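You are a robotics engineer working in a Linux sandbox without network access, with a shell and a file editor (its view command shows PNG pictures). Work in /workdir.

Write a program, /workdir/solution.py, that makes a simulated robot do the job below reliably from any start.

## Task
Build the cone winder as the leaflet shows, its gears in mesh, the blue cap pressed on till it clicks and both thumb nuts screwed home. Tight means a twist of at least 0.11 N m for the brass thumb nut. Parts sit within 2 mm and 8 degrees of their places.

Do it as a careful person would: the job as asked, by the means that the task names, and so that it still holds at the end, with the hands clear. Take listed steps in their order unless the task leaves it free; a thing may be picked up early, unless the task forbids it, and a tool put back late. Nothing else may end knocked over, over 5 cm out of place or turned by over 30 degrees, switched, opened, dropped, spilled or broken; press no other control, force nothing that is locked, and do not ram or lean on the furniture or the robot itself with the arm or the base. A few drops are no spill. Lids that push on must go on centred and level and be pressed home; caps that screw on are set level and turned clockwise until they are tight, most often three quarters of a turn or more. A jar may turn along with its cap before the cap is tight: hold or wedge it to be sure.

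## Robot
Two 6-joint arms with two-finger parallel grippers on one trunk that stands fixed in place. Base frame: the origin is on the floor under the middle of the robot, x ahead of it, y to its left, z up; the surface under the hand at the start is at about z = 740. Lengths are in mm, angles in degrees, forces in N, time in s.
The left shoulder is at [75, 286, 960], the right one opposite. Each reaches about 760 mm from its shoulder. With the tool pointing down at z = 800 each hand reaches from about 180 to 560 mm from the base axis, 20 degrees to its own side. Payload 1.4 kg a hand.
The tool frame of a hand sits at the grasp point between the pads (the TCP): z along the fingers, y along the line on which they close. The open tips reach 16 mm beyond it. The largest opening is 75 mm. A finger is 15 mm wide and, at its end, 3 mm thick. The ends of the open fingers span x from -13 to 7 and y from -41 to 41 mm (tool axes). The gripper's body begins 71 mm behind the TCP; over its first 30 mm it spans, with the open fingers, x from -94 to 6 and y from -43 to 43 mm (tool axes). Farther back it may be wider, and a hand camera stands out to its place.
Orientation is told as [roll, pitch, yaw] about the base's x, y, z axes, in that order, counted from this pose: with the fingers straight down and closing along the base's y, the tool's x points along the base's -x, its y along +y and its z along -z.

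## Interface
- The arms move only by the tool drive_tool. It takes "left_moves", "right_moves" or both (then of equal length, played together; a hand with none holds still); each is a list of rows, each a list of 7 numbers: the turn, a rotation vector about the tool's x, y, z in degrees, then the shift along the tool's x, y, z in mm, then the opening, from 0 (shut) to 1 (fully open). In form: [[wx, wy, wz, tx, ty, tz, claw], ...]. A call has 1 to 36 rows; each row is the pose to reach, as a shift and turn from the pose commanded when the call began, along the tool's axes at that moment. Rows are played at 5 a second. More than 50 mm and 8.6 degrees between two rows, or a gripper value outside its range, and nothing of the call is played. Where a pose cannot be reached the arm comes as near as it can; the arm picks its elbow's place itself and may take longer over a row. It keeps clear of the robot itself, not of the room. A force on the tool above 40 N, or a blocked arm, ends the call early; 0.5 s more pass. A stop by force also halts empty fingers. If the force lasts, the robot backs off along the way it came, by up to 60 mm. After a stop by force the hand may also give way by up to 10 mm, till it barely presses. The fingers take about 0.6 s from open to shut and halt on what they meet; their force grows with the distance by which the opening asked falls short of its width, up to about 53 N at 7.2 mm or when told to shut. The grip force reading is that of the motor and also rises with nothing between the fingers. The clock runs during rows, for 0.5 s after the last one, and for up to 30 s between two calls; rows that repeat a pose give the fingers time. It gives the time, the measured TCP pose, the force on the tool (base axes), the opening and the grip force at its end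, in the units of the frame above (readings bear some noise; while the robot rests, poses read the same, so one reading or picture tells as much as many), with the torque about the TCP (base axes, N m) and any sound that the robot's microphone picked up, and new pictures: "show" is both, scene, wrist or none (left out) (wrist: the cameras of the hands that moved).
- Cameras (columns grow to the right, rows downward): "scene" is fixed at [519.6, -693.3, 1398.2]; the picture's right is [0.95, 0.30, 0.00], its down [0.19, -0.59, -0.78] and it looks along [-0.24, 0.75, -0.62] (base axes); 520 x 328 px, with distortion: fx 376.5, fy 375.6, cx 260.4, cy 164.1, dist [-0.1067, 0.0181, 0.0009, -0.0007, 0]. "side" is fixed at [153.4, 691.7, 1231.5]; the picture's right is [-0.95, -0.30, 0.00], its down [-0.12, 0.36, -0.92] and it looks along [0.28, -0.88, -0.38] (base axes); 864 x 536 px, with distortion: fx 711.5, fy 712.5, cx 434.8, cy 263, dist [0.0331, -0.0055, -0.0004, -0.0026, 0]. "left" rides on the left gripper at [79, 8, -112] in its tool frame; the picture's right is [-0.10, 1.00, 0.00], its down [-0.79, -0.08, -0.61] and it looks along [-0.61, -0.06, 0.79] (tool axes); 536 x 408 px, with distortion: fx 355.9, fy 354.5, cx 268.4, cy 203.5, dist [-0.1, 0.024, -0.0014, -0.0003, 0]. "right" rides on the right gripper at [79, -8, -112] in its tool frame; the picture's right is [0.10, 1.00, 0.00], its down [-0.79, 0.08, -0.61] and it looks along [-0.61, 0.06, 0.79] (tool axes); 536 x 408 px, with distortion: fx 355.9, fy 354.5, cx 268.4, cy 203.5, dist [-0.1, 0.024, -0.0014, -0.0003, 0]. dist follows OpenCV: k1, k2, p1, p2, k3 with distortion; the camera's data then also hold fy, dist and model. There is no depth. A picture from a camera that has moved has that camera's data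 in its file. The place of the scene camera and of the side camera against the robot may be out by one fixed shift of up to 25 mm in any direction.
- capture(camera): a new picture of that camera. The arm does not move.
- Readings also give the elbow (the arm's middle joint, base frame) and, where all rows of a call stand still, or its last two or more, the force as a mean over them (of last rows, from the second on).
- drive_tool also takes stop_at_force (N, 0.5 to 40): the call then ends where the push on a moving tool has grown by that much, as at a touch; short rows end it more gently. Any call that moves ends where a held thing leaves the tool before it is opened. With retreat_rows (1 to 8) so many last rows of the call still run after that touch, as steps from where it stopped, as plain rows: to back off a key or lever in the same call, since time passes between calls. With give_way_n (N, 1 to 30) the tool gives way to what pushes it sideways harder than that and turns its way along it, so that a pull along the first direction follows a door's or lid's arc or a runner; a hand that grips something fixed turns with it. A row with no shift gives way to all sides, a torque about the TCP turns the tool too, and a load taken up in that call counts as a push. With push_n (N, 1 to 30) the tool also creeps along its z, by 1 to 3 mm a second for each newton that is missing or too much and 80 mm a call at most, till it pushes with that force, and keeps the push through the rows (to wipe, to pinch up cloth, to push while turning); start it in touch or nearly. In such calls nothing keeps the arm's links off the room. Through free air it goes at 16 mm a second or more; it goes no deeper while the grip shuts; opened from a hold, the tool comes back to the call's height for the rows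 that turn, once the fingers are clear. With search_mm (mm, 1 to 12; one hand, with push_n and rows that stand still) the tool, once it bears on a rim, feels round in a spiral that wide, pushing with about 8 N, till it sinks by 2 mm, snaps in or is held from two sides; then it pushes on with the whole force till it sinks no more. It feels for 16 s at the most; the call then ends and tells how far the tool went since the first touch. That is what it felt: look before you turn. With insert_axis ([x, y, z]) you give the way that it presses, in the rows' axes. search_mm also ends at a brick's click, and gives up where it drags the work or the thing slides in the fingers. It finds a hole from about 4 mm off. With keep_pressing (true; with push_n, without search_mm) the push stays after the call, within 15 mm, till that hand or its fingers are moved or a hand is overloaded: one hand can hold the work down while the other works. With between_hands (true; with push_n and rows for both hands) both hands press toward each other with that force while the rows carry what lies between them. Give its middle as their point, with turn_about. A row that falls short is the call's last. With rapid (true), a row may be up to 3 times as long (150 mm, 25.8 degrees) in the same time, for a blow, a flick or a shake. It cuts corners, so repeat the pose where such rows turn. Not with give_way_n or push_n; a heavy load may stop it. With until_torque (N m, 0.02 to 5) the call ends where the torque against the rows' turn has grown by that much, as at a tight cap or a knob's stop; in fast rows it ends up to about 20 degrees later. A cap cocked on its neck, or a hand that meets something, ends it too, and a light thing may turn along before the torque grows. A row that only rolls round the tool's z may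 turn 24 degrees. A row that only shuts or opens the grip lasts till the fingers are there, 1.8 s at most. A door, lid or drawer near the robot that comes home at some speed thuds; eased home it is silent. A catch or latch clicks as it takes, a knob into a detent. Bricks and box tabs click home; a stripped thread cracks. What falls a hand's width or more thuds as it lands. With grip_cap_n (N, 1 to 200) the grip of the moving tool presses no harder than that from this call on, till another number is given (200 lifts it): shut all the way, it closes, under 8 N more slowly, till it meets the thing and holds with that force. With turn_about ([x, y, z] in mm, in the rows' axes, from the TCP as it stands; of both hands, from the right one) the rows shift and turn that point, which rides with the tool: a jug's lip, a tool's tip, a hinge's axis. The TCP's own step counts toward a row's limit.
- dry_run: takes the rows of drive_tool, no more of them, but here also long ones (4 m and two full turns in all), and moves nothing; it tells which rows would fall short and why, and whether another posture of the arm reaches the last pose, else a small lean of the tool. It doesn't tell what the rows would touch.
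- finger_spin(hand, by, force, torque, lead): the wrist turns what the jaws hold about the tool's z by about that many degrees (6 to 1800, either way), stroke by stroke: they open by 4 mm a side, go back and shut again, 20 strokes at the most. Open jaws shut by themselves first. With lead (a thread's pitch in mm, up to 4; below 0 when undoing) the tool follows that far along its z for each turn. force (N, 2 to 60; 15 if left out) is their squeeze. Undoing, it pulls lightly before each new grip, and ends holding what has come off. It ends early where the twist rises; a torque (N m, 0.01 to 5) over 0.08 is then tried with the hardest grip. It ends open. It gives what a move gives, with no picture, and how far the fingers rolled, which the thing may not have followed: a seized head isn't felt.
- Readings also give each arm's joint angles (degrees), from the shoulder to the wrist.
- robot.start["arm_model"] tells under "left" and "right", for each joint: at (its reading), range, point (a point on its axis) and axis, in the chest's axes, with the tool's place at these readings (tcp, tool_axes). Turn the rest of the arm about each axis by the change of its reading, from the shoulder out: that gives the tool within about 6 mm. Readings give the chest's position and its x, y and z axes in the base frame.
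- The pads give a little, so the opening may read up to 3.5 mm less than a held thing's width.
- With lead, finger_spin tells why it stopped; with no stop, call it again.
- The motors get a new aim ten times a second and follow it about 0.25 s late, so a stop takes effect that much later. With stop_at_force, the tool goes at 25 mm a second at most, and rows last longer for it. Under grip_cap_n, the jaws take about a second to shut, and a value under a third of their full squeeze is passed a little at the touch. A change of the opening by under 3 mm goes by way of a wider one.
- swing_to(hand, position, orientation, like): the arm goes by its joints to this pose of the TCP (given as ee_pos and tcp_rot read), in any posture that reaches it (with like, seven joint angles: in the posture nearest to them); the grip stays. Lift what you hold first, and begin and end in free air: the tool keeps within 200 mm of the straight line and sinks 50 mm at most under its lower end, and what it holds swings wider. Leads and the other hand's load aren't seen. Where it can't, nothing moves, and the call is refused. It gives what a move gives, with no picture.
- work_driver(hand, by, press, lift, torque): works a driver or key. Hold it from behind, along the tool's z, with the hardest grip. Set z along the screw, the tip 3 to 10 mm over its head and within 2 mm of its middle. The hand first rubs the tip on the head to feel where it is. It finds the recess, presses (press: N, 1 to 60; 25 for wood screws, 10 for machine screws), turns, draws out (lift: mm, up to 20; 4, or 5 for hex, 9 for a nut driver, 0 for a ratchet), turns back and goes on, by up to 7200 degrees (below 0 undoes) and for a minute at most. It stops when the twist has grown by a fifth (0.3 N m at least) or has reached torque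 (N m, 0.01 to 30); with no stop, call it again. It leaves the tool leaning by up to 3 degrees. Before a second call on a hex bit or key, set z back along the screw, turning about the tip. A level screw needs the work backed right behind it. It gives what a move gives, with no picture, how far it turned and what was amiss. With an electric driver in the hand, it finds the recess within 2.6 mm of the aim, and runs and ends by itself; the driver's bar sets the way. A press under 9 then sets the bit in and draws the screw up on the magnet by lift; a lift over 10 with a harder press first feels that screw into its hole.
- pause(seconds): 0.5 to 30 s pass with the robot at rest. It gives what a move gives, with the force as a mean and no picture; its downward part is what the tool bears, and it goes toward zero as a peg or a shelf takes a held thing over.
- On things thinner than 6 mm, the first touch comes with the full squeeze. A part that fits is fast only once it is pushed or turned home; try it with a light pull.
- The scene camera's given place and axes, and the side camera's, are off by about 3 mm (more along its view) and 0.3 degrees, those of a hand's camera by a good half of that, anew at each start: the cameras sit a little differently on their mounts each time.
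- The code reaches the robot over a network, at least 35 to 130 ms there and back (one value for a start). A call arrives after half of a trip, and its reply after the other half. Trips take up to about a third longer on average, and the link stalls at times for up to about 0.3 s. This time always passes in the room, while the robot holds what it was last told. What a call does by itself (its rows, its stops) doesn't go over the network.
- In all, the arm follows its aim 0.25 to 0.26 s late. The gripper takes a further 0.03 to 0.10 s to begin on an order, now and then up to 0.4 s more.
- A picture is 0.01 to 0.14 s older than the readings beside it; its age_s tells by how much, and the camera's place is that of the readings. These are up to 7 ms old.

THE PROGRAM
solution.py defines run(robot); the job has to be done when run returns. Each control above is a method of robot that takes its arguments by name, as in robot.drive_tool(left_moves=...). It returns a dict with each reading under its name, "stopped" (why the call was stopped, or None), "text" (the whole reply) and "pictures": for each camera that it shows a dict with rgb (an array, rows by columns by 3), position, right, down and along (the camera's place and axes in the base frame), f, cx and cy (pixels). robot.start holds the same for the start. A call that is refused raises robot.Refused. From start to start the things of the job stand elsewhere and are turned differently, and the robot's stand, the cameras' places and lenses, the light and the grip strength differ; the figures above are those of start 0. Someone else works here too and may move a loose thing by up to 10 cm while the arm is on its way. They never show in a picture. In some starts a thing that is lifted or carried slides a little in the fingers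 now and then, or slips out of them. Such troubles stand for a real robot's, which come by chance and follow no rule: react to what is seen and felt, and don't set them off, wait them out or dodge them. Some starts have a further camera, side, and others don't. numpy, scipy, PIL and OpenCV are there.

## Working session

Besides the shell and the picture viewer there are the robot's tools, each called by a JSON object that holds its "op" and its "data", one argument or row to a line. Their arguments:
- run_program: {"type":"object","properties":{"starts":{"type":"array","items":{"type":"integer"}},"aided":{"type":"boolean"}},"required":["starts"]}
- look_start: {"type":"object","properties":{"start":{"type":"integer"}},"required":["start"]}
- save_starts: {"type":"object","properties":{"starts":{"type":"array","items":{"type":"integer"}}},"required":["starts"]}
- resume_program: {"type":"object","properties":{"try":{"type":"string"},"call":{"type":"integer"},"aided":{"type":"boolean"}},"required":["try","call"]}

Start 0 reads:
time: 0.0
left_ee_pos: [265.1, 69.9, 1018.0]
left_tcp_rot: [0.1, -0.5, -0.3]
left_force: [0.9, -0.3, -0.2]
left_moment: [0.0, -0.04, 0.0]
left_finger_gap: 74.7
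left_grip_force: 0.1
left_joint angles: [42.9, 15.3, 0.0, 78.4, 86.0, 90.4, 42.7]
left_elbow: [128.6, 240.3, 1217.3]
right_ee_pos: [273.8, -190.3, 1017.4]
right_tcp_rot: [0.5, -0.1, 0.0]
right_force: [0.3, 0.1, -0.2]
right_moment: [0.02, 0.0, 0.03]
right_finger_gap: 74.9
right_grip_force: 0.0
right_joint angles: [22.8, 2.0, 0.0, 94.0, 83.7, 89.6, 22.7]
right_elbow: [88.1, -289.0, 1222.7]
chest position: [0.1, -0.1, 960.0]
chest axes: [[1.0, -0.0004, 0.0], [0.0004, 1.0, 0.0], [0.0, 0.0, 1.0]]
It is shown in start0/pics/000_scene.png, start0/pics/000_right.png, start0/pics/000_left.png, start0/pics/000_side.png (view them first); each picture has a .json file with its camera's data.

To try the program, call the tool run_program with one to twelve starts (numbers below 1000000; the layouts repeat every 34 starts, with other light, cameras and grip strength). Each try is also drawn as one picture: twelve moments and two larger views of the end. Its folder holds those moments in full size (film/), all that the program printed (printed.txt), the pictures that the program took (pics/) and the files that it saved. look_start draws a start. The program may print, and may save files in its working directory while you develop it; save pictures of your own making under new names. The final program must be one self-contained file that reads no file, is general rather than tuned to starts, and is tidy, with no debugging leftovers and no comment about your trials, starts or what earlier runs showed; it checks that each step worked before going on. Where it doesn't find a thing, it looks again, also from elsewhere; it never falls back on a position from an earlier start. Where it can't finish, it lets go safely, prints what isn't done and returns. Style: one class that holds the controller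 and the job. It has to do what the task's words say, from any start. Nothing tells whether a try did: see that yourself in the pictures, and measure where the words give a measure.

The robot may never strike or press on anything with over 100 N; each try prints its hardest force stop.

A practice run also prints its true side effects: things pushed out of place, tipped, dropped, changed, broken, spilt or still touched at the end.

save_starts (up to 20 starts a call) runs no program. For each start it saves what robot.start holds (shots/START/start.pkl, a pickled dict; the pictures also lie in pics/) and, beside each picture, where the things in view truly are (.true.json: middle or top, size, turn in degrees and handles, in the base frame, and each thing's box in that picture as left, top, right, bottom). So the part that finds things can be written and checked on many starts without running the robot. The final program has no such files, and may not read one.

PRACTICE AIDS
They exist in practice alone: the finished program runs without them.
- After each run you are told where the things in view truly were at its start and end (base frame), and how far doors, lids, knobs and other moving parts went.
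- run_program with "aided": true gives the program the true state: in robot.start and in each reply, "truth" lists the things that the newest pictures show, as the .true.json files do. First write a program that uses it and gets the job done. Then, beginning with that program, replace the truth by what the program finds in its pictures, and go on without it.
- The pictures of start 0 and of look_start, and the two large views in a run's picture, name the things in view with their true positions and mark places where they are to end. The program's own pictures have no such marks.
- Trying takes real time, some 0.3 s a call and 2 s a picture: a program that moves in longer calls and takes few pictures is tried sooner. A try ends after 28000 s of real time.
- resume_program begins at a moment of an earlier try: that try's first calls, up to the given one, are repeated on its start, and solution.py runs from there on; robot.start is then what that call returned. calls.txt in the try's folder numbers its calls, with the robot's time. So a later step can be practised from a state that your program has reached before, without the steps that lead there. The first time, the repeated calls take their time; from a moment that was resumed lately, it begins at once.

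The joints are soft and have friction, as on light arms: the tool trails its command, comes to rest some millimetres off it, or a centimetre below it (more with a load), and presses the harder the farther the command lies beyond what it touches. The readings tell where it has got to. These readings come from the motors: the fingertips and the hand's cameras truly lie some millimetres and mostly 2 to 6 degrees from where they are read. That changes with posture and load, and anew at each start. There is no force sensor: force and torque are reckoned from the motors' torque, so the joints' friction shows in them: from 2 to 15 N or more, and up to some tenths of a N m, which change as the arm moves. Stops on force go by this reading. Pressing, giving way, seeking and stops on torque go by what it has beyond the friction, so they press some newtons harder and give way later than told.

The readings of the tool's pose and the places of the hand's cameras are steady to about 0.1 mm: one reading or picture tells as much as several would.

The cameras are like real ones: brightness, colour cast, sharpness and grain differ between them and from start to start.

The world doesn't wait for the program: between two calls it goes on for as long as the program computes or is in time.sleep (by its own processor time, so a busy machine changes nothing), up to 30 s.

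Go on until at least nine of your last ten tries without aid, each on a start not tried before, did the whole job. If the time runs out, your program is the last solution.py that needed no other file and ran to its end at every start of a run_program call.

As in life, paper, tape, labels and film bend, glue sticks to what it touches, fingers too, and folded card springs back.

```bash
cd /workdir; ls -laR . | head -50; nproc; free -g; python3 -c "import cv2, scipy, numpy; print(cv2.__version__, scipy.__version__, numpy.__version__)"; pip list 2>/dev/null | head -80
```

```text
.:
total 16
drwxr-xr-x  4 agent agent 4096 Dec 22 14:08 .
drwxr-xr-x 22 root  root  4096 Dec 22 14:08 ..
drwxr-xr-x  2 agent agent 4096 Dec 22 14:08 pics
drwxr-xr-x  3 agent agent 4096 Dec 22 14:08 start0

./pics:
total 8
drwxr-xr-x 2 agent agent 4096 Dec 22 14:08 .
drwxr-xr-x 4 agent agent 4096 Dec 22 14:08 ..

./start0:
total 12
drwxr-xr-x 3 agent agent 4096 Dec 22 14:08 .
drwxr-xr-x 4 agent agent 4096 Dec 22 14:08 ..
drwxr-xr-x 2 agent agent 4096 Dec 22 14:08 pics

./start0/pics:
total 1404
drwxr-xr-x 2 agent agent   4096 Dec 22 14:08 .
drwxr-xr-x 3 agent agent   4096 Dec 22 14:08 ..
-rw-r--r-- 1 agent agent    271 Jan  1  1970 000_left.json
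-rw-r--r-- 1 agent agent 287414 Jan  1  1970 000_left.png
-rw-r--r-- 1 agent agent    272 Jan  1  1970 000_right.json
-rw-r--r-- 1 agent agent 255295 Jan  1  1970 000_right.png
-rw-r--r-- 1 agent agent    274 Jan  1  1970 000_scene.json
-rw-r--r-- 1 agent agent 259236 Jan  1  1970 000_scene.png
-rw-r--r-- 1 agent agent    275 Jan  1  1970 000_side.json
-rw-r--r-- 1 agent agent 598973 Jan  1  1970 000_side.png
2
               total        used        free      shared  buff/cache   available
Mem:               3           0           3           0           0           3
Swap:              0           0           0
4.12.0 1.16.1 2.3.5
```

View /workdir/start0/pics/000_scene.png

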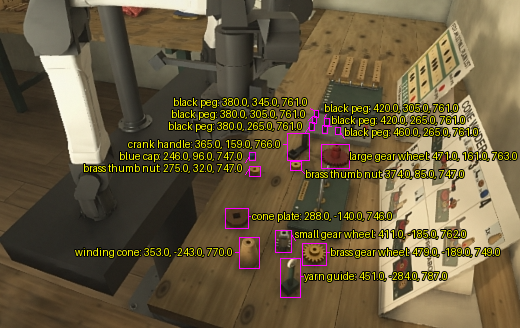

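View /workdir/start0/pics/000_right.png

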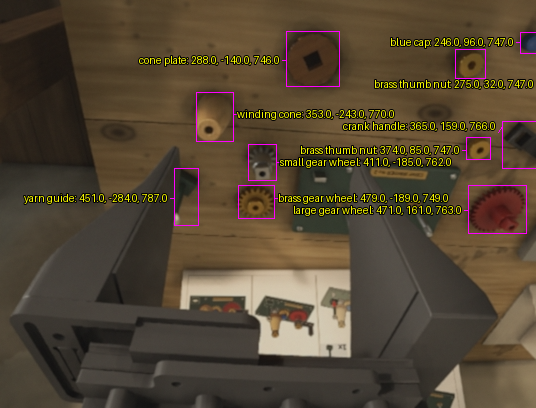

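View /workdir/start0/pics/000_left.png

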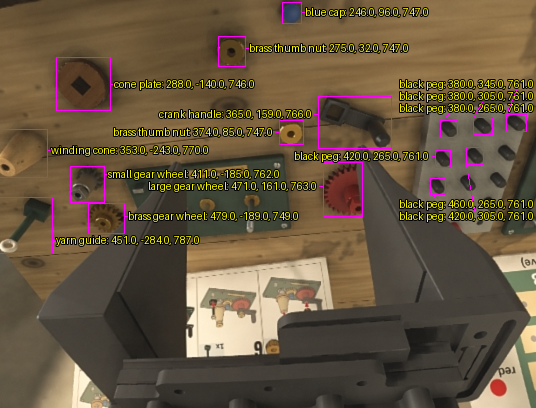

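View /workdir/start0/pics/000_side.png

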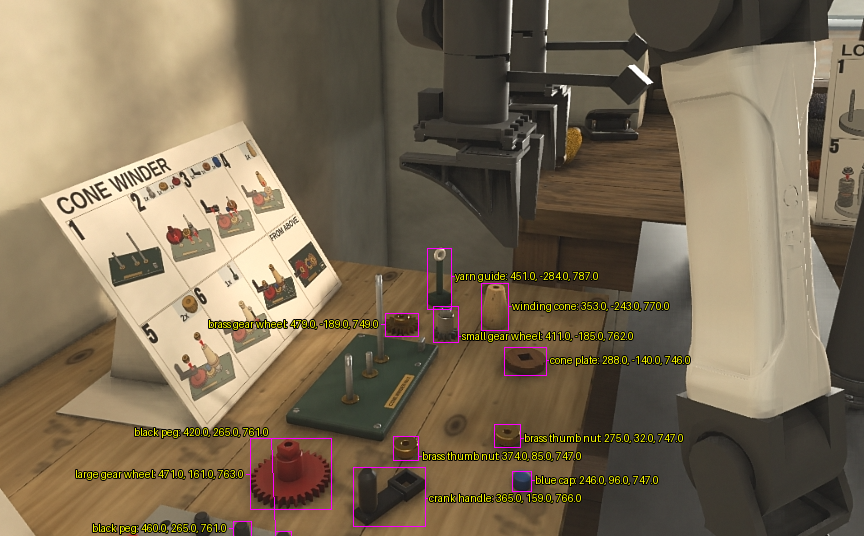

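{"op": "save_starts", "data": {
  "starts": [0,1,2,3,4,5,6,7,8,9,10,11,12,13,14,15,16,17,18,19]
}}

```text
shots/0: start.pkl, pics/000_scene.true.json, pics/000_right.true.json, pics/000_left.true.json, pics/000_side.true.json
shots/1: start.pkl, pics/000_scene.true.json, pics/000_right.true.json, pics/000_left.true.json, pics/000_side.true.json
shots/2: start.pkl, pics/000_scene.true.json, pics/000_right.true.json, pics/000_left.true.json, pics/000_side.true.json
shots/3: start.pkl, pics/000_scene.true.json, pics/000_right.true.json, pics/000_left.true.json, pics/000_side.true.json
shots/4: start.pkl, pics/000_scene.true.json, pics/000_right.true.json, pics/000_left.true.json, pics/000_side.true.json
shots/5: start.pkl, pics/000_scene.true.json, pics/000_right.true.json, pics/000_left.true.json, pics/000_side.true.json
shots/6: start.pkl, pics/000_scene.true.json, pics/000_right.true.json, pics/000_left.true.json, pics/000_side.true.json
shots/7: start.pkl, pics/000_scene.true.json, pics/000_right.true.json, pics/000_left.true.json, pics/000_side.true.json
shots/8: start.pkl, pics/000_scene.true.json, pics/000_right.true.json, pics/000_left.true.json, pics/000_side.true.json
shots/9: start.pkl, pics/000_scene.true.json, pics/000_right.true.json, pics/000_left.true.json, pics/000_side.true.json
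shots/10: start.pkl, pics/000_scene.true.json, pics/000_right.true.json, pics/000_left.true.json, pics/000_side.true.json
shots/11: start.pkl, pics/000_scene.true.json, pics/000_right.true.json, pics/000_left.true.json, pics/000_side.true.json
shots/12: start.pkl, pics/000_scene.true.json, pics/000_right.true.json, pics/000_left.true.json, pics/000_side.true.json
shots/13: start.pkl, pics/000_scene.true.json, pics/000_right.true.json, pics/000_left.true.json, pics/000_side.true.json
shots/14: start.pkl, pics/000_scene.true.json, pics/000_right.true.json, pics/000_left.true.json, pics/000_side.true.json
shots/15: start.pkl, pics/000_scene.true.json, pics/000_right.true.json, pics/000_left.true.json, pics/000_side.true.json
shots/16: start.pkl, pics/000_scene.true.json, pics/000_right.true.json, pics/000_left.true.json, pics/000_side.true.json
shots/17: start.pkl, pics/000_scene.true.json, pics/000_right.true.json, pics/000_left.true.json, pics/000_side.true.json
shots/18: start.pkl, pics/000_scene.true.json, pics/000_right.true.json, pics/000_left.true.json, pics/000_side.true.json
shots/19: start.pkl, pics/000_scene.true.json, pics/000_right.true.json, pics/000_left.true.json, pics/000_side.true.json
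```

```bash
cd /workdir; cat start0/pics/*.json; python3 --version; python3 -c "import torch" ; python3 -c "import sklearn"; python3 -c "import matplotlib"; python3 -c "import numba"; which gcc g++ cc; python3 -c "help('modules')" 2>/dev/null | head -80
```

```text
{"position": [185.7, 77.6, 1130.5], "right": [0.1019, 0.9948, 0.0019], "down": [0.7818, -0.0812, 0.6182], "along": [0.6152, -0.0615, -0.786], "f": 355.9, "cx": 268.4, "cy": 203.5, "fy": 354.5, "dist": [-0.1, 0.024, -0.0014, -0.0003, 0], "model": "radial", "age_s": 0.044}{"position": [194.0, -199.8, 1129.0], "right": [-0.0987, 0.9951, 0.0076], "down": [0.7855, 0.0731, 0.6146], "along": [0.611, 0.0667, -0.7888], "f": 355.9, "cx": 268.4, "cy": 203.5, "fy": 354.5, "dist": [-0.1, 0.024, -0.0014, -0.0003, 0], "model": "radial", "age_s": 0.039}{"position": [519.6, -693.3, 1398.2], "right": [0.9529, 0.3033, 0.0], "down": [0.1887, -0.5929, -0.7829], "along": [-0.2375, 0.746, -0.6222], "f": 376.5, "cx": 260.4, "cy": 164.1, "fy": 375.6, "dist": [-0.1067, 0.0181, 0.0009, -0.0007, 0], "model": "radial", "age_s": 0.026}{"position": [153.4, 691.7, 1231.5], "right": [-0.9536, -0.301, 0.0], "down": [-0.115, 0.3644, -0.9241], "along": [0.2782, -0.8813, -0.3821], "f": 711.5, "cx": 434.8, "cy": 263.0, "fy": 712.5, "dist": [0.0331, -0.0055, -0.0004, -0.0026, 0], "model": "radial", "age_s": 0.036}Python 3.13.15

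Please wait a moment while I gather a list of all available modules...

OpenGL              _stat               fcntl               readline
PIL                 _statistics         filecmp             reprlib
__future__          _string             fileinput           resource
__hello__           _strptime           fnmatch             rlcompleter
__phello__          _struct             fractions           robot_link
_abc                _suggestions        fsspec              runpy
_aix_support        _symtable           ftplib              sched
_android_support    _sysconfig          functools           scipy
_apple_support      _sysconfigdata__linux_x86_64-linux-gnu gc                  secrets
_ast                _testbuffer         genericpath         select
_asyncio            _testcapi           getopt              selectors
_bisect             _testclinic         getpass             shelve
_blake2             _testclinic_limited gettext             shlex
_bz2                _testexternalinspection glfw                shutil
_codecs             _testimportmultiple glob                signal
_codecs_cn          _testinternalcapi   graphlib            site
_codecs_hk          _testlimitedcapi    grp                 smtplib
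_codecs_iso2022     _testmultiphase     gzip                socket
_codecs_jp          _testsinglephase    hashlib             socketserver
_codecs_kr          _thread             heapq               sqlite3
_codecs_tw          _threading_local    hmac                sre_compile
_collections        _tokenize           html                sre_constants
_collections_abc    _tracemalloc        http                sre_parse
_colorize           _typing             idlelib             ssl
_compat_pickle      _uuid               imaplib             stat
_compression        _warnings           importlib           statistics
_contextvars        _weakref            importlib_resources string
_csv                _weakrefset         inspect             stringprep
_ctypes             _xxtestfuzz         io                  struct
_ctypes_test        _zoneinfo           ipaddress           subprocess
_curses             abc                 itertools           symtable
_curses_panel       absl                json                sys
_datetime           antigravity         keyword             sysconfig
_dbm                argparse            linecache           syslog
_decimal            array               locale              tabnanny
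_elementtree        ast                 logging             tarfile
_functools          asyncio             lzma                tempfile
_gdbm               atexit              mailbox             termios
_hashlib            base64              marshal             test
_heapq              bdb                 math                textwrap
_imp                binascii            mimetypes           this
_interpchannels     bisect              mmap                threading
_interpqueues       builtins            modulefinder        time
_interpreters       bz2                 mujoco              timeit
_io                 cProfile            multiprocessing     tkinter
_ios_support        calendar            netrc               token
_json               cmath               ntpath              tokenize
_locale             cmd                 nturl2path          tomllib
_lsprof             code                numbers             trace
_lzma               codecs              numpy               traceback
_markupbase         codeop              opcode              tracemalloc
_md5                collections         operator            tty
_multibytecodec     colorsys            optparse            turtle
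_multiprocessing    compileall          os                  turtledemo
_opcode             concurrent          pathlib             types
_opcode_metadata    configparser        pdb                 typing
_operator           contextlib          pickle              typing_extensions
_osx_support        contextvars         pickletools         unicodedata
_pickle             copy                pkgutil             unittest
_posixshmem         copyreg             platform            urllib
_posixsubprocess    csv                 plistlib            uuid
_py_abc             ctypes              poplib              venv
_pydatetime         curses              posix               warnings
_pydecimal          cv2                 posixpath           wave
_pyio               dataclasses         pprint              weakref
_pylong             datetime            profile             webbrowser
_pyrepl             dbm                 pstats              wsgiref
_queue              decimal             pty                 xml
_random             difflib             pwd                 xmlrpc
_sha1               dis                 py_compile          xxlimited
_sha2               doctest             pyclbr              xxlimited_35
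_sha3               email               pydoc               xxsubtype
_signal             encodings           pydoc_data          zipapp
_sitebuiltins       ensurepip           pyexpat             zipfile
_socket             enum                queue               zipimport
_sqlite3            errno               quopri              zipp
_sre                etils               random              zlibTraceback (most recent call last):
  File "<string>", line 1, in <module>
    import torch
ModuleNotFoundError: No module named 'torch'
Traceback (most recent call last):
  File "<string>", line 1, in <module>
    import sklearn
ModuleNotFoundError: No module named 'sklearn'
Traceback (most recent call last):
  File "<string>", line 1, in <module>
    import matplotlib
ModuleNotFoundError: No module named 'matplotlib'
Traceback (most recent call last):
  File "<string>", line 1, in <module>
    import numba
ModuleNotFoundError: No module named 'numba'
which: no gcc in (/usr/local/sbin:/usr/local/bin:/usr/sbin:/usr/bin:/sbin:/bin)
which: no g++ in (/usr/local/sbin:/usr/local/bin:/usr/sbin:/usr/bin:/sbin:/bin)
which: no cc in (/usr/local/sbin:/usr/local/bin:/usr/sbin:/usr/bin:/sbin:/bin)
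```

{"op": "save_starts", "data": {
  "starts": [20,21,22,23,24,25,26,27,28,29,30,31,32,33]
}}

```text
shots/20: start.pkl, pics/000_scene.true.json, pics/000_right.true.json, pics/000_left.true.json, pics/000_side.true.json
shots/21: start.pkl, pics/000_scene.true.json, pics/000_right.true.json, pics/000_left.true.json, pics/000_side.true.json
shots/22: start.pkl, pics/000_scene.true.json, pics/000_right.true.json, pics/000_left.true.json, pics/000_side.true.json
shots/23: start.pkl, pics/000_scene.true.json, pics/000_right.true.json, pics/000_left.true.json, pics/000_side.true.json
shots/24: start.pkl, pics/000_scene.true.json, pics/000_right.true.json, pics/000_left.true.json, pics/000_side.true.json
shots/25: start.pkl, pics/000_scene.true.json, pics/000_right.true.json, pics/000_left.true.json, pics/000_side.true.json
shots/26: start.pkl, pics/000_scene.true.json, pics/000_right.true.json, pics/000_left.true.json, pics/000_side.true.json
shots/27: start.pkl, pics/000_scene.true.json, pics/000_right.true.json, pics/000_left.true.json, pics/000_side.true.json
shots/28: start.pkl, pics/000_scene.true.json, pics/000_right.true.json, pics/000_left.true.json, pics/000_side.true.json
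shots/29: start.pkl, pics/000_scene.true.json, pics/000_right.true.json, pics/000_left.true.json, pics/000_side.true.json
shots/30: start.pkl, pics/000_scene.true.json, pics/000_right.true.json, pics/000_left.true.json, pics/000_side.true.json
shots/31: start.pkl, pics/000_scene.true.json, pics/000_right.true.json, pics/000_left.true.json, pics/000_side.true.json
shots/32: start.pkl, pics/000_scene.true.json, pics/000_right.true.json, pics/000_left.true.json, pics/000_side.true.json
shots/33: start.pkl, pics/000_scene.true.json, pics/000_right.true.json, pics/000_left.true.json, pics/000_side.true.json
```

```bash
cd /workdir; ls shots/0 shots/0/pics; cat shots/0/pics/000_scene.true.json; echo; python3 -c "
import pickle, numpy as np
d=pickle.load(open('shots/0/start.pkl','rb'))
for k,v in d.items():
    if k=='pictures':
        for c,p in v.items(): print(c,{kk:(vv if kk!='rgb' else vv.shape) for kk,vv in p.items()})
    else: print(k, v)
"
```

```text
shots/0:
pics
start.pkl

shots/0/pics:
000_left.json
000_left.png
000_left.true.json
000_right.json
000_right.png
000_right.true.json
000_scene.json
000_scene.png
000_scene.true.json
000_side.json
000_side.png
000_side.true.json
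{"time_s": 0.0, "things": [{"name": "large gear wheel", "centre": [471.0, 161.0, 763.0], "size": [80.0, 79.0, 46.0], "yaw": -103.0, "tilt": 0, "foot_top_z": [740.0, 785.0], "box": [321, 144, 349, 168]}, {"name": "brass gear wheel", "centre": [479.0, -189.0, 749.0], "size": [49.0, 50.0, 19.0], "yaw": -75.0, "tilt": 0, "foot_top_z": [740.0, 759.0], "box": [302, 243, 326, 265]}, {"name": "small gear wheel", "centre": [411.0, -185.0, 762.0], "size": [34.0, 34.0, 44.0], "yaw": -79.0, "tilt": 0, "foot_top_z": [740.0, 783.0], "box": [275, 230, 291, 252]}, {"name": "crank handle", "centre": [365.0, 159.0, 766.0], "size": [76.0, 27.0, 53.0], "yaw": -115.0, "tilt": 0, "foot_top_z": [740.0, 793.0], "box": [287, 133, 309, 160]}, {"name": "cone plate", "centre": [288.0, -140.0, 746.0], "size": [53.0, 53.0, 12.0], "yaw": -59.0, "tilt": 0, "foot_top_z": [740.0, 752.0], "box": [225, 208, 248, 228]}, {"name": "winding cone", "centre": [353.0, -243.0, 770.0], "size": [40.0, 40.0, 60.0], "yaw": -81.0, "tilt": 0, "foot_top_z": [740.0, 800.0], "box": [239, 237, 259, 268]}, {"name": "yarn guide", "centre": [451.0, -284.0, 787.0], "size": [30.0, 22.0, 94.0], "yaw": -124.0, "tilt": 0, "foot_top_z": [740.0, 833.0], "box": [280, 258, 300, 297]}, {"name": "brass thumb nut", "centre": [374.0, 85.0, 747.0], "size": [27.0, 27.0, 15.0], "yaw": -90.0, "tilt": 0, "foot_top_z": [740.0, 755.0], "box": [290, 161, 301, 170]}, {"name": "brass thumb nut", "centre": [275.0, 32.0, 747.0], "size": [27.0, 27.0, 15.0], "yaw": -57.0, "tilt": 0, "foot_top_z": [740.0, 755.0], "box": [249, 166, 260, 176]}, {"name": "blue cap", "centre": [246.0, 96.0, 747.0], "size": [18.0, 18.0, 14.0], "yaw": -71.0, "tilt": 0, "foot_top_z": [740.0, 753.0], "box": [249, 152, 255, 160]}, {"name": "black peg", "centre": [380.0, 265.0, 761.0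], "size": [13.0, 13.0, 33.0], "yaw": -90.0, "tilt": 0, "foot_top_z": [745.0, 778.0], "box": [309, 122, 314, 130]}, {"name": "black peg", "centre": [420.0, 265.0, 761.0], "size": [13.0, 13.0, 33.0], "yaw": -90.0, "tilt": 0, "foot_top_z": [745.0, 778.0], "box": [322, 125, 327, 133]}, {"name": "black peg", "centre": [380.0, 305.0, 761.0], "size": [13.0, 13.0, 33.0], "yaw": -90.0, "tilt": 0, "foot_top_z": [745.0, 778.0], "box": [312, 116, 316, 123]}, {"name": "black peg", "centre": [460.0, 265.0, 761.0], "size": [13.0, 13.0, 33.0], "yaw": -90.0, "tilt": 0, "foot_top_z": [745.0, 778.0], "box": [335, 127, 340, 134]}, {"name": "black peg", "centre": [420.0, 305.0, 761.0], "size": [13.0, 13.0, 33.0], "yaw": -90.0, "tilt": 0, "foot_top_z": [745.0, 778.0], "box": [324, 118, 329, 126]}, {"name": "black peg", "centre": [380.0, 345.0, 761.0], "size": [13.0, 13.0, 33.0], "yaw": -90.0, "tilt": 0, "foot_top_z": [745.0, 778.0], "box": [314, 110, 318, 117]}]}
stopped None
text time: 0.0
left_ee_pos: [265.1, 69.9, 1018.0]
left_tcp_rot: [0.1, -0.5, -0.3]
left_force: [0.9, -0.3, -0.2]
left_moment: [0.0, -0.04, 0.0]
left_finger_gap: 74.7
left_grip_force: 0.1
left_joint angles: [42.9, 15.3, 0.0, 78.4, 86.0, 90.4, 42.7]
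left_elbow: [128.6, 240.3, 1217.3]
right_ee_pos: [273.8, -190.3, 1017.4]
right_tcp_rot: [0.5, -0.1, 0.0]
right_force: [0.3, 0.1, -0.2]
right_moment: [0.02, 0.0, 0.03]
right_finger_gap: 74.9
right_grip_force: 0.0
right_joint angles: [22.8, 2.0, 0.0, 94.0, 83.7, 89.6, 22.7]
right_elbow: [88.1, -289.0, 1222.7]
chest position: [0.1, -0.1, 960.0]
chest axes: [[1.0, -0.0004, 0.0], [0.0004, 1.0, 0.0], [0.0, 0.0, 1.0]]
time 0.0
left_ee_pos [265.1, 69.9, 1018.0]
left_tcp_rot [0.1, -0.5, -0.3]
left_force [0.9, -0.3, -0.2]
left_moment [0.0, -0.04, 0.0]
left_finger_gap 74.7
left_grip_force 0.1
left_joint angles [42.9, 15.3, 0.0, 78.4, 86.0, 90.4, 42.7]
left_elbow [128.6, 240.3, 1217.3]
right_ee_pos [273.8, -190.3, 1017.4]
right_tcp_rot [0.5, -0.1, 0.0]
right_force [0.3, 0.1, -0.2]
right_moment [0.02, 0.0, 0.03]
right_finger_gap 74.9
right_grip_force 0.0
right_joint angles [22.8, 2.0, 0.0, 94.0, 83.7, 89.6, 22.7]
right_elbow [88.1, -289.0, 1222.7]
chest position [0.1, -0.1, 960.0]
chest axes [[1.0, -0.0004, 0.0], [0.0004, 1.0, 0.0], [0.0, 0.0, 1.0]]
scene {'position': array([ 519.6, -693.3, 1398.2]), 'right': array([0.9529, 0.3033, 0.    ]), 'down': array([ 0.1887, -0.5929, -0.7829]), 'along': array([-0.2375,  0.746 , -0.6222]), 'f': 376.5, 'cx': 260.4, 'cy': 164.1, 'fy': 375.6, 'dist': array([-0.1067,  0.0181,  0.0009, -0.0007,  0.    ]), 'model': 'radial', 'age_s': 0.026, 'rgb': (328, 520, 3)}
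right {'position': array([ 194. , -199.8, 1129. ]), 'right': array([-0.0987,  0.9951,  0.0076]), 'down': array([0.7855, 0.0731, 0.6146]), 'along': array([ 0.611 ,  0.0667, -0.7888]), 'f': 355.9, 'cx': 268.4, 'cy': 203.5, 'fy': 354.5, 'dist': array([-0.1   ,  0.024 , -0.0014, -0.0003,  0.    ]), 'model': 'radial', 'age_s': 0.039, 'rgb': (408, 536, 3)}
left {'position': array([ 185.7,   77.6, 1130.5]), 'right': array([0.1019, 0.9948, 0.0019]), 'down': array([ 0.7818, -0.0812,  0.6182]), 'along': array([ 0.6152, -0.0615, -0.786 ]), 'f': 355.9, 'cx': 268.4, 'cy': 203.5, 'fy': 354.5, 'dist': array([-0.1   ,  0.024 , -0.0014, -0.0003,  0.    ]), 'model': 'radial', 'age_s': 0.044, 'rgb': (408, 536, 3)}
side {'position': array([ 153.4,  691.7, 1231.5]), 'right': array([-0.9536, -0.301 ,  0.    ]), 'down': array([-0.115 ,  0.3644, -0.9241]), 'along': array([ 0.2782, -0.8813, -0.3821]), 'f': 711.5, 'cx': 434.8, 'cy': 263.0, 'fy': 712.5, 'dist': array([ 0.0331, -0.0055, -0.0004, -0.0026,  0.    ]), 'model': 'radial', 'age_s': 0.036, 'rgb': (536, 864, 3)}
arm_model {'left': {'at': [42.92, 15.32, 0.0, 78.42, 86.0, 90.4, 42.66], 'range': [[-148.0, 173.0], [-88.0, 118.0], [0.0, 0.0], [2.0, 175.0], [-88.0, 88.0], [2.0, 178.0], [-118.0, 118.0]], 'point': [[60.0, 300.0, -40.9], [74.6, 286.4, 0.0], [74.6, 286.4, 0.0], [125.7, 238.9, 254.6], [307.6, 69.7, 298.5], [336.8, 42.6, 224.7], [308.1, 69.6, 189.2]], 'axis': [[0.0, 0.0, -1.0], [0.681, 0.7323, 0.0], [0.0, 0.0, 0.0], [0.681, 0.7323, 0.0], [0.681, 0.7323, 0.0], [0.7322, -0.681, 0.0045], [-0.008, -0.0021, 1.0]], 'slides': [False, False, False, False, False, False, False], 'tcp': [265.2, 70.0, 57.9], 'tool_axes': [[-1.0, 0.0046, -0.008], [0.0046, 1.0, 0.0021], [0.008, 0.0021, -1.0]]}, 'right': {'at': [22.79, 1.96, 0.0, 94.04, 83.66, 89.57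, 22.73], 'range': [[-148.0, 173.0], [-88.0, 118.0], [0.0, 0.0], [2.0, 175.0], [-88.0, 88.0], [2.0, 178.0], [-118.0, 118.0]], 'point': [[60.0, -300.0, -40.9], [78.4, -292.2, 0.0], [78.4, -292.2, 0.0], [86.8, -288.7, 263.8], [317.2, -191.9, 297.9], [354.0, -176.5, 224.1], [317.7, -191.5, 188.6]], 'axis': [[0.0, 0.0, 1.0], [-0.3873, 0.922, 0.0], [0.0, 0.0, 0.0], [-0.3873, 0.922, 0.0], [-0.3873, 0.922, 0.0], [-0.9219, -0.3873, -0.0058], [0.0024, 0.0091, -1.0]], 'slides': [False, False, False, False, False, False, False], 'tcp': [274.0, -190.3, 57.5], 'tool_axes': [[-1.0, -0.0011, -0.0024], [-0.0011, 1.0, 0.0091], [0.0024, 0.0091, -1.0]]}}
```

```bash
cd /workdir; mkdir -p dev view; cat > dev/common.py <<'E'
import pickle, json, numpy as np, cv2, os
def load(s): return pickle.load(open(f'/workdir/shots/{s}/start.pkl','rb'))
def truth(s):
    out={}
    for c in ('scene','left','right','side'):
        p=f'/workdir/shots/{s}/pics/000_{c}.true.json'
        if os.path.exists(p):
            for t in json.load(open(p))['things']:
                out[(t['name'],tuple(t['centre']))]=t
    return list(out.values())
def save(name,rgb): cv2.imwrite('/workdir/view/'+name, np.ascontiguousarray(rgb[...,::-1]))
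def tile(ims,n):
    h=max(i.shape[0] for i in ims); w=max(i.shape[1] for i in ims)
    rows=(len(ims)+n-1)//n
    o=np.zeros((rows*h,n*w,3),np.uint8)
    for k,i in enumerate(ims):
        o[k//n*h:k//n*h+i.shape[0],k%n*w:k%n*w+i.shape[1]]=i
    return o
E
cd dev; python3 -c "
from common import *
for s in range(34):
    d=load(s); T=truth(s)
    print(s, list(d['pictures']), d['left_ee_pos'], d['right_ee_pos'])
    print('   ', '; '.join('%s %d,%d,%d y%d'%(t['name'].replace(' gear wheel','G').replace('brass thumb ','').replace('winding ','').replace(' handle',''),*t['centre'],t['yaw']) for t in T if t['name'] in ('large gear wheel','brass gear wheel','small gear wheel','crank handle','cone plate','winding cone','yarn guide','brass thumb nut','blue cap')))
    print('    other:', set(t['name'] for t in T)-set(('large gear wheel','brass gear wheel','small gear wheel','crank handle','cone plate','winding cone','yarn guide','brass thumb nut','blue cap')))
d=load(0)
im=d['pictures']['side']['rgb'][110:440,30:350]
save('a.png',cv2.resize(im,None,fx=4,fy=4,interpolation=cv2.INTER_CUBIC))
save('b.png',tile([load(s)['pictures']['scene']['rgb'] for s in range(12)],3))
"
```

```text
0 ['scene', 'right', 'left', 'side'] [265.1, 69.9, 1018.0] [273.8, -190.3, 1017.4]
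    largeG 471,161,763 y-103; brassG 479,-189,749 y-75; smallG 411,-185,762 y-79; crank 365,159,766 y-115; cone plate 288,-140,746 y-59; cone 353,-243,770 y-81; yarn guide 451,-284,787 y-124; nut 374,85,747 y-90; nut 275,32,747 y-57; blue cap 246,96,747 y-71
    other: {'black peg'}
1 ['scene', 'right', 'left', 'side'] [268.6, 41.1, 1018.2] [277.6, -183.5, 1016.8]
    largeG 493,158,763 y-67; brassG 529,-244,749 y-68; smallG 444,-238,762 y-74; crank 354,154,766 y-108; cone plate 294,-85,746 y-97; cone 316,-211,770 y-116; yarn guide 320,-278,787 y-65; nut 341,50,747 y-121; nut 277,6,747 y-108; blue cap 245,79,747 y-82
    other: {'black peg'}
2 ['scene', 'right', 'left', 'side'] [304.2, 394.6, 1016.9] [295.9, -260.6, 1017.1]
    largeG 607,62,763 y-77; brassG 621,-326,749 y-95; smallG 485,-285,762 y-65; crank 493,86,766 y-95; cone plate 440,-183,746 y-101; cone 478,-356,770 y-66; yarn guide 369,-233,787 y-95; nut 403,-26,747 y-115; nut 390,-121,747 y-97; blue cap 346,25,747 y-122
    other: {'black peg'}
3 ['scene', 'right', 'left', 'side'] [263.2, 69.2, 1018.5] [299.1, -256.5, 1017.6]
    largeG 482,175,763 y-100; brassG 571,-220,749 y-107; smallG 452,-248,762 y-74; crank 345,113,766 y-82; cone plate 369,-153,746 y-56; cone 285,-231,770 y-69; yarn guide 339,-263,787 y-90; nut 366,36,747 y-117; nut 266,-14,747 y-88; blue cap 240,98,747 y-73
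    other: {'black peg'}
4 ['scene', 'right', 'left', 'side'] [282.7, 436.5, 1016.0] [318.3, -231.2, 1017.7]
    largeG 549,148,763 y-72; brassG 606,-190,749 y-89; smallG 493,-206,762 y-103; crank 469,32,766 y-101; cone plate 444,-108,746 y-111; cone 374,-221,770 y-83; yarn guide 570,-277,787 y-58; nut 358,19,747 y-112; nut 420,98,747 y-92; blue cap 400,151,747 y-66
    other: {'black peg'}
5 ['scene', 'right', 'left', 'side'] [279.9, 439.6, 1015.8] [278.3, -183.2, 1016.7]
    largeG 503,167,763 y-107; brassG 506,-242,749 y-66; smallG 501,-172,762 y-96; crank 371,159,766 y-106; cone plate 328,-100,746 y-85; cone 428,-238,770 y-85; yarn guide 264,-193,787 y-107; nut 259,-47,747 y-103; nut 346,67,747 y-102; blue cap 308,146,747 y-66
    other: {'black peg'}
6 ['scene', 'right', 'left', 'side'] [292.5, 419.7, 1014.6] [304.2, -250.6, 1017.1]
    largeG 494,167,763 y-88; brassG 504,-219,749 y-91; smallG 389,-179,762 y-81; crank 424,184,766 y-90; cone plate 321,-121,746 y-94; cone 262,-201,770 y-81; yarn guide 424,-277,787 y-63; nut 360,65,747 y-90; nut 303,-47,747 y-99; blue cap 369,157,747 y-127
    other: {'black peg'}
7 ['scene', 'right', 'left', 'side'] [266.7, 55.2, 1019.0] [235.6, -490.4, 1016.2]
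    largeG 495,153,763 y-77; brassG 469,-256,749 y-97; smallG 462,-185,762 y-90; crank 372,151,766 y-61; cone plate 353,-79,746 y-102; cone 395,-193,770 y-96; yarn guide 352,-298,787 y-74; nut 253,-76,747 y-83; nut 326,72,747 y-68; blue cap 275,144,747 y-116
    other: {'black peg'}
8 ['scene', 'right', 'left', 'side'] [265.3, 69.5, 1018.0] [300.8, -152.3, 1018.7]
    largeG 462,161,763 y-80; brassG 511,-196,749 y-119; smallG 391,-182,762 y-85; crank 349,192,766 y-100; cone plate 317,-42,746 y-74; cone 324,-201,770 y-98; yarn guide 432,-241,787 y-113; nut 256,57,747 y-60; nut 328,80,747 y-83; blue cap 253,142,747 y-100
    other: {'black peg'}
9 ['scene', 'right', 'left', 'side'] [269.9, 49.1, 1018.5] [228.8, -496.9, 1016.0]
    largeG 521,173,763 y-71; brassG 501,-189,749 y-89; smallG 408,-204,762 y-84; crank 377,165,766 y-104; cone plate 316,-113,746 y-103; cone 323,-249,770 y-100; yarn guide 467,-287,787 y-113; nut 343,82,747 y-54; nut 275,-6,747 y-66; blue cap 342,17,747 y-62
    other: {'black peg'}
10 ['scene', 'right', 'left', 'side'] [277.1, 443.7, 1014.9] [286.3, -173.3, 1017.5]
    largeG 549,152,763 y-84; brassG 630,-225,749 y-63; smallG 542,-171,762 y-88; crank 455,149,766 y-92; cone plate 374,-20,746 y-114; cone 483,-261,770 y-79; yarn guide 551,-245,787 y-59; nut 387,86,747 y-102; nut 451,48,747 y-63; blue cap 373,157,747 y-97
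    other: {'black peg'}
11 ['scene', 'right', 'left', 'side'] [300.6, 300.3, 1016.5] [301.1, -253.8, 1017.1]
    largeG 466,109,763 y-84; brassG 527,-261,749 y-77; smallG 427,-257,762 y-104; crank 379,74,766 y-110; cone plate 352,-165,746 y-96; cone 302,-237,770 y-60; yarn guide 393,-313,787 y-80; nut 311,-14,747 y-79; nut 265,-87,747 y-88; blue cap 291,65,747 y-114
    other: {'black peg'}
12 ['scene', 'right', 'left', 'side'] [282.0, 430.9, 1015.7] [238.3, -490.0, 1016.4]
    largeG 514,160,763 y-79; brassG 543,-211,749 y-99; smallG 472,-172,762 y-85; crank 290,82,766 y-86; cone plate 314,-58,746 y-114; cone 348,-206,770 y-73; yarn guide 451,-272,787 y-56; nut 417,64,747 y-94; nut 399,-6,747 y-99; blue cap 369,198,747 y-78
    other: {'black peg'}
13 ['scene', 'right', 'left', 'side'] [255.9, 92.5, 1017.6] [312.5, -239.0, 1017.1]
    largeG 461,158,763 y-85; brassG 519,-239,749 y-61; smallG 450,-239,762 y-78; crank 347,188,766 y-92; cone plate 311,-104,746 y-75; cone 324,-206,770 y-112; yarn guide 266,-191,787 y-104; nut 295,43,747 y-124; nut 366,58,747 y-67; blue cap 235,127,747 y-113
    other: {'black peg'}
14 ['scene', 'right', 'left', 'side'] [266.5, 65.1, 1018.0] [275.2, -188.1, 1017.4]
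    largeG 514,172,763 y-107; brassG 516,-176,749 y-86; smallG 430,-208,762 y-104; crank 420,184,766 y-109; cone plate 291,-122,746 y-87; cone 339,-202,770 y-116; yarn guide 488,-264,787 y-56; nut 251,27,747 y-53; nut 332,-22,747 y-88; blue cap 336,99,747 y-105
    other: {'black peg'}
15 ['scene', 'right', 'left', 'side'] [268.1, 55.9, 1018.4] [274.7, -189.2, 1017.7]
    largeG 533,177,763 y-100; brassG 554,-192,749 y-105; smallG 446,-177,762 y-69; crank 401,183,766 y-109; cone plate 336,-91,746 y-115; cone 362,-208,770 y-124; yarn guide 535,-295,787 y-120; nut 300,-2,747 y-95; nut 328,43,747 y-93; blue cap 423,100,747 y-109
    other: {'black peg'}
16 ['scene', 'right', 'left', 'side'] [306.0, 300.1, 1016.7] [318.7, -231.3, 1017.3]
    largeG 505,103,763 y-62; brassG 513,-282,749 y-78; smallG 385,-249,762 y-86; crank 367,133,766 y-69; cone plate 301,-112,746 y-97; cone 358,-313,770 y-83; yarn guide 268,-192,787 y-73; nut 279,-9,747 y-113; nut 348,-42,747 y-97; blue cap 358,20,747 y-116
    other: {'black peg'}
17 ['scene', 'right', 'left', 'side'] [287.4, 424.4, 1015.8] [316.6, -234.7, 1017.3]
    largeG 480,182,763 y-96; brassG 522,-191,749 y-111; smallG 390,-208,762 y-99; crank 369,120,766 y-101; cone plate 277,-108,746 y-119; cone 256,-193,770 y-119; yarn guide 517,-259,787 y-94; nut 282,45,747 y-115; nut 342,-20,747 y-77; blue cap 310,132,747 y-102
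    other: {'black peg'}
18 ['scene', 'right', 'left', 'side'] [255.3, 98.7, 1017.6] [239.2, -488.0, 1015.6]
    largeG 467,159,763 y-88; brassG 482,-246,749 y-66; smallG 506,-170,762 y-76; crank 247,115,766 y-92; cone plate 327,-98,746 y-118; cone 400,-261,770 y-82; yarn guide 378,-204,787 y-87; nut 366,38,747 y-100; nut 307,11,747 y-63; blue cap 301,83,747 y-80
    other: {'black peg'}
19 ['scene', 'right', 'left', 'side'] [270.7, 42.3, 1017.8] [313.0, -238.1, 1017.0]
    largeG 556,114,763 y-126; brassG 564,-271,749 y-110; smallG 488,-243,762 y-122; crank 459,98,766 y-67; cone plate 386,-97,746 y-81; cone 309,-212,770 y-96; yarn guide 468,-307,787 y-123; nut 315,-90,747 y-84; nut 375,2,747 y-82; blue cap 295,-27,747 y-80
    other: {'black peg'}
20 ['scene', 'right', 'left', 'side'] [270.3, 47.7, 1018.4] [300.4, -151.3, 1019.4]
    largeG 474,161,763 y-74; brassG 541,-234,749 y-95; smallG 395,-191,762 y-58; crank 378,185,766 y-79; cone plate 323,-106,746 y-122; cone 295,-201,770 y-109; yarn guide 341,-290,787 y-122; nut 250,22,747 y-103; nut 367,79,747 y-99; blue cap 297,203,747 y-120
    other: {'black peg'}
21 ['scene', 'right', 'left', 'side'] [268.7, 43.2, 1018.7] [315.9, -235.3, 1017.6]
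    largeG 460,147,763 y-69; brassG 517,-247,749 y-104; smallG 380,-205,762 y-76; crank 368,100,766 y-105; cone plate 349,-125,746 y-83; cone 276,-207,770 y-55; yarn guide 398,-299,787 y-76; nut 283,71,747 y-70; nut 330,8,747 y-70; blue cap 303,159,747 y-60
    other: {'black peg'}
22 ['scene', 'right', 'left', 'side'] [269.7, 48.3, 1017.8] [287.7, -166.7, 1017.2]
    largeG 537,163,763 y-90; brassG 529,-248,749 y-92; smallG 446,-185,762 y-82; crank 426,172,766 y-67; cone plate 278,-118,746 y-84; cone 282,-196,770 y-64; yarn guide 346,-283,787 y-97; nut 254,15,747 y-105; nut 331,18,747 y-76; blue cap 260,159,747 y-106
    other: {'black peg'}
23 ['scene', 'right', 'left', 'side'] [297.3, 404.5, 1013.2] [322.2, -226.9, 1017.6]
    largeG 562,107,763 y-74; brassG 574,-277,749 y-77; smallG 478,-263,762 y-83; crank 455,114,766 y-72; cone plate 344,-120,746 y-79; cone 295,-208,770 y-101; yarn guide 539,-363,787 y-114; nut 333,52,747 y-74; nut 373,-42,747 y-101; blue cap 394,27,747 y-76
    other: {'black peg'}
24 ['scene', 'right', 'left', 'side'] [289.3, 426.0, 1015.8] [231.6, -494.4, 1016.6]
    largeG 577,159,763 y-89; brassG 606,-188,749 y-82; smallG 515,-181,762 y-87; crank 474,67,766 y-117; cone plate 388,-126,746 y-100; cone 496,-250,770 y-114; yarn guide 548,-315,787 y-110; nut 382,77,747 y-67; nut 412,-29,747 y-92; blue cap 400,194,747 y-83
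    other: {'black peg'}
25 ['scene', 'right', 'left', 'side'] [280.1, 438.1, 1014.2] [242.8, -484.3, 1016.8]
    largeG 587,165,763 y-91; brassG 591,-239,749 y-73; smallG 501,-168,762 y-95; crank 474,120,766 y-104; cone plate 402,-66,746 y-68; cone 366,-189,770 y-118; yarn guide 414,-260,787 y-88; nut 416,84,747 y-100; nut 427,25,747 y-116; blue cap 369,115,747 y-84
    other: {'black peg'}
26 ['scene', 'right', 'left', 'side'] [270.0, 48.5, 1018.5] [308.8, -244.5, 1017.6]
    largeG 455,125,763 y-94; brassG 513,-293,749 y-70; smallG 410,-250,762 y-97; crank 354,98,766 y-103; cone plate 329,-143,746 y-89; cone 303,-223,770 y-80; yarn guide 416,-359,787 y-120; nut 290,-12,747 y-95; nut 364,-56,747 y-70; blue cap 260,33,747 y-96
    other: {'black peg'}
27 ['scene', 'right', 'left', 'side'] [267.5, 60.9, 1018.1] [321.3, -227.1, 1017.4]
    largeG 476,184,763 y-85; brassG 501,-210,749 y-114; smallG 409,-212,762 y-103; crank 350,161,766 y-109; cone plate 271,-66,746 y-98; cone 315,-190,770 y-83; yarn guide 440,-292,787 y-67; nut 357,87,747 y-86; nut 284,6,747 y-81; blue cap 273,77,747 y-111
    other: {'black peg'}
28 ['scene', 'right', 'left', 'side'] [305.8, 300.4, 1016.6] [319.6, -229.9, 1017.5]
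    largeG 469,163,763 y-63; brassG 565,-232,749 y-77; smallG 451,-228,762 y-103; crank 352,175,766 y-106; cone plate 319,-126,746 y-77; cone 333,-264,770 y-100; yarn guide 459,-302,787 y-114; nut 260,14,747 y-94; nut 316,-40,747 y-125; blue cap 268,94,747 y-115
    other: {'black peg'}
29 ['scene', 'right', 'left', 'side'] [264.0, 72.9, 1018.1] [321.4, -227.5, 1017.7]
    largeG 557,126,763 y-80; brassG 535,-302,749 y-78; smallG 514,-235,762 y-81; crank 404,94,766 y-77; cone plate 342,-81,746 y-81; cone 376,-225,770 y-84; yarn guide 432,-305,787 y-54; nut 373,-6,747 y-98; nut 472,61,747 y-105; blue cap 320,68,747 y-61
    other: {'black peg'}
30 ['scene', 'right', 'left', 'side'] [302.6, 299.3, 1017.2] [304.3, -250.3, 1017.3]
    largeG 575,100,763 y-82; brassG 569,-273,749 y-77; smallG 490,-274,762 y-97; crank 435,136,766 y-103; cone plate 384,-123,746 y-58; cone 355,-225,770 y-76; yarn guide 360,-311,787 y-102; nut 407,26,747 y-109; nut 366,-36,747 y-59; blue cap 286,-3,747 y-126
    other: {'black peg'}
31 ['scene', 'right', 'left', 'side'] [261.1, 70.1, 1018.3] [285.0, -171.4, 1017.5]
    largeG 464,158,763 y-107; brassG 520,-241,749 y-87; smallG 493,-177,762 y-106; crank 347,90,766 y-105; cone plate 317,-119,746 y-95; cone 365,-269,770 y-63; yarn guide 306,-263,787 y-109; nut 243,13,747 y-93; nut 326,-28,747 y-58; blue cap 285,162,747 y-106
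    other: {'black peg'}
32 ['scene', 'right', 'left', 'side'] [266.1, 63.2, 1017.9] [276.0, -188.0, 1017.6]
    largeG 498,146,763 y-111; brassG 513,-234,749 y-72; smallG 388,-184,762 y-78; crank 402,150,766 y-85; cone plate 293,-7,746 y-120; cone 416,-273,770 y-101; yarn guide 290,-259,787 y-83; nut 256,-78,747 y-52; nut 361,74,747 y-85; blue cap 345,225,747 y-116
    other: {'black peg'}
33 ['scene', 'right', 'left', 'side'] [267.7, 63.2, 1017.9] [315.2, -236.8, 1017.7]
    largeG 526,158,763 y-92; brassG 523,-201,749 y-102; smallG 402,-184,762 y-70; crank 384,150,766 y-81; cone plate 298,-104,746 y-87; cone 339,-236,770 y-76; yarn guide 351,-293,787 y-87; nut 332,34,747 y-79; nut 362,-27,747 y-126; blue cap 298,136,747 y-52
    other: {'black peg'}
```

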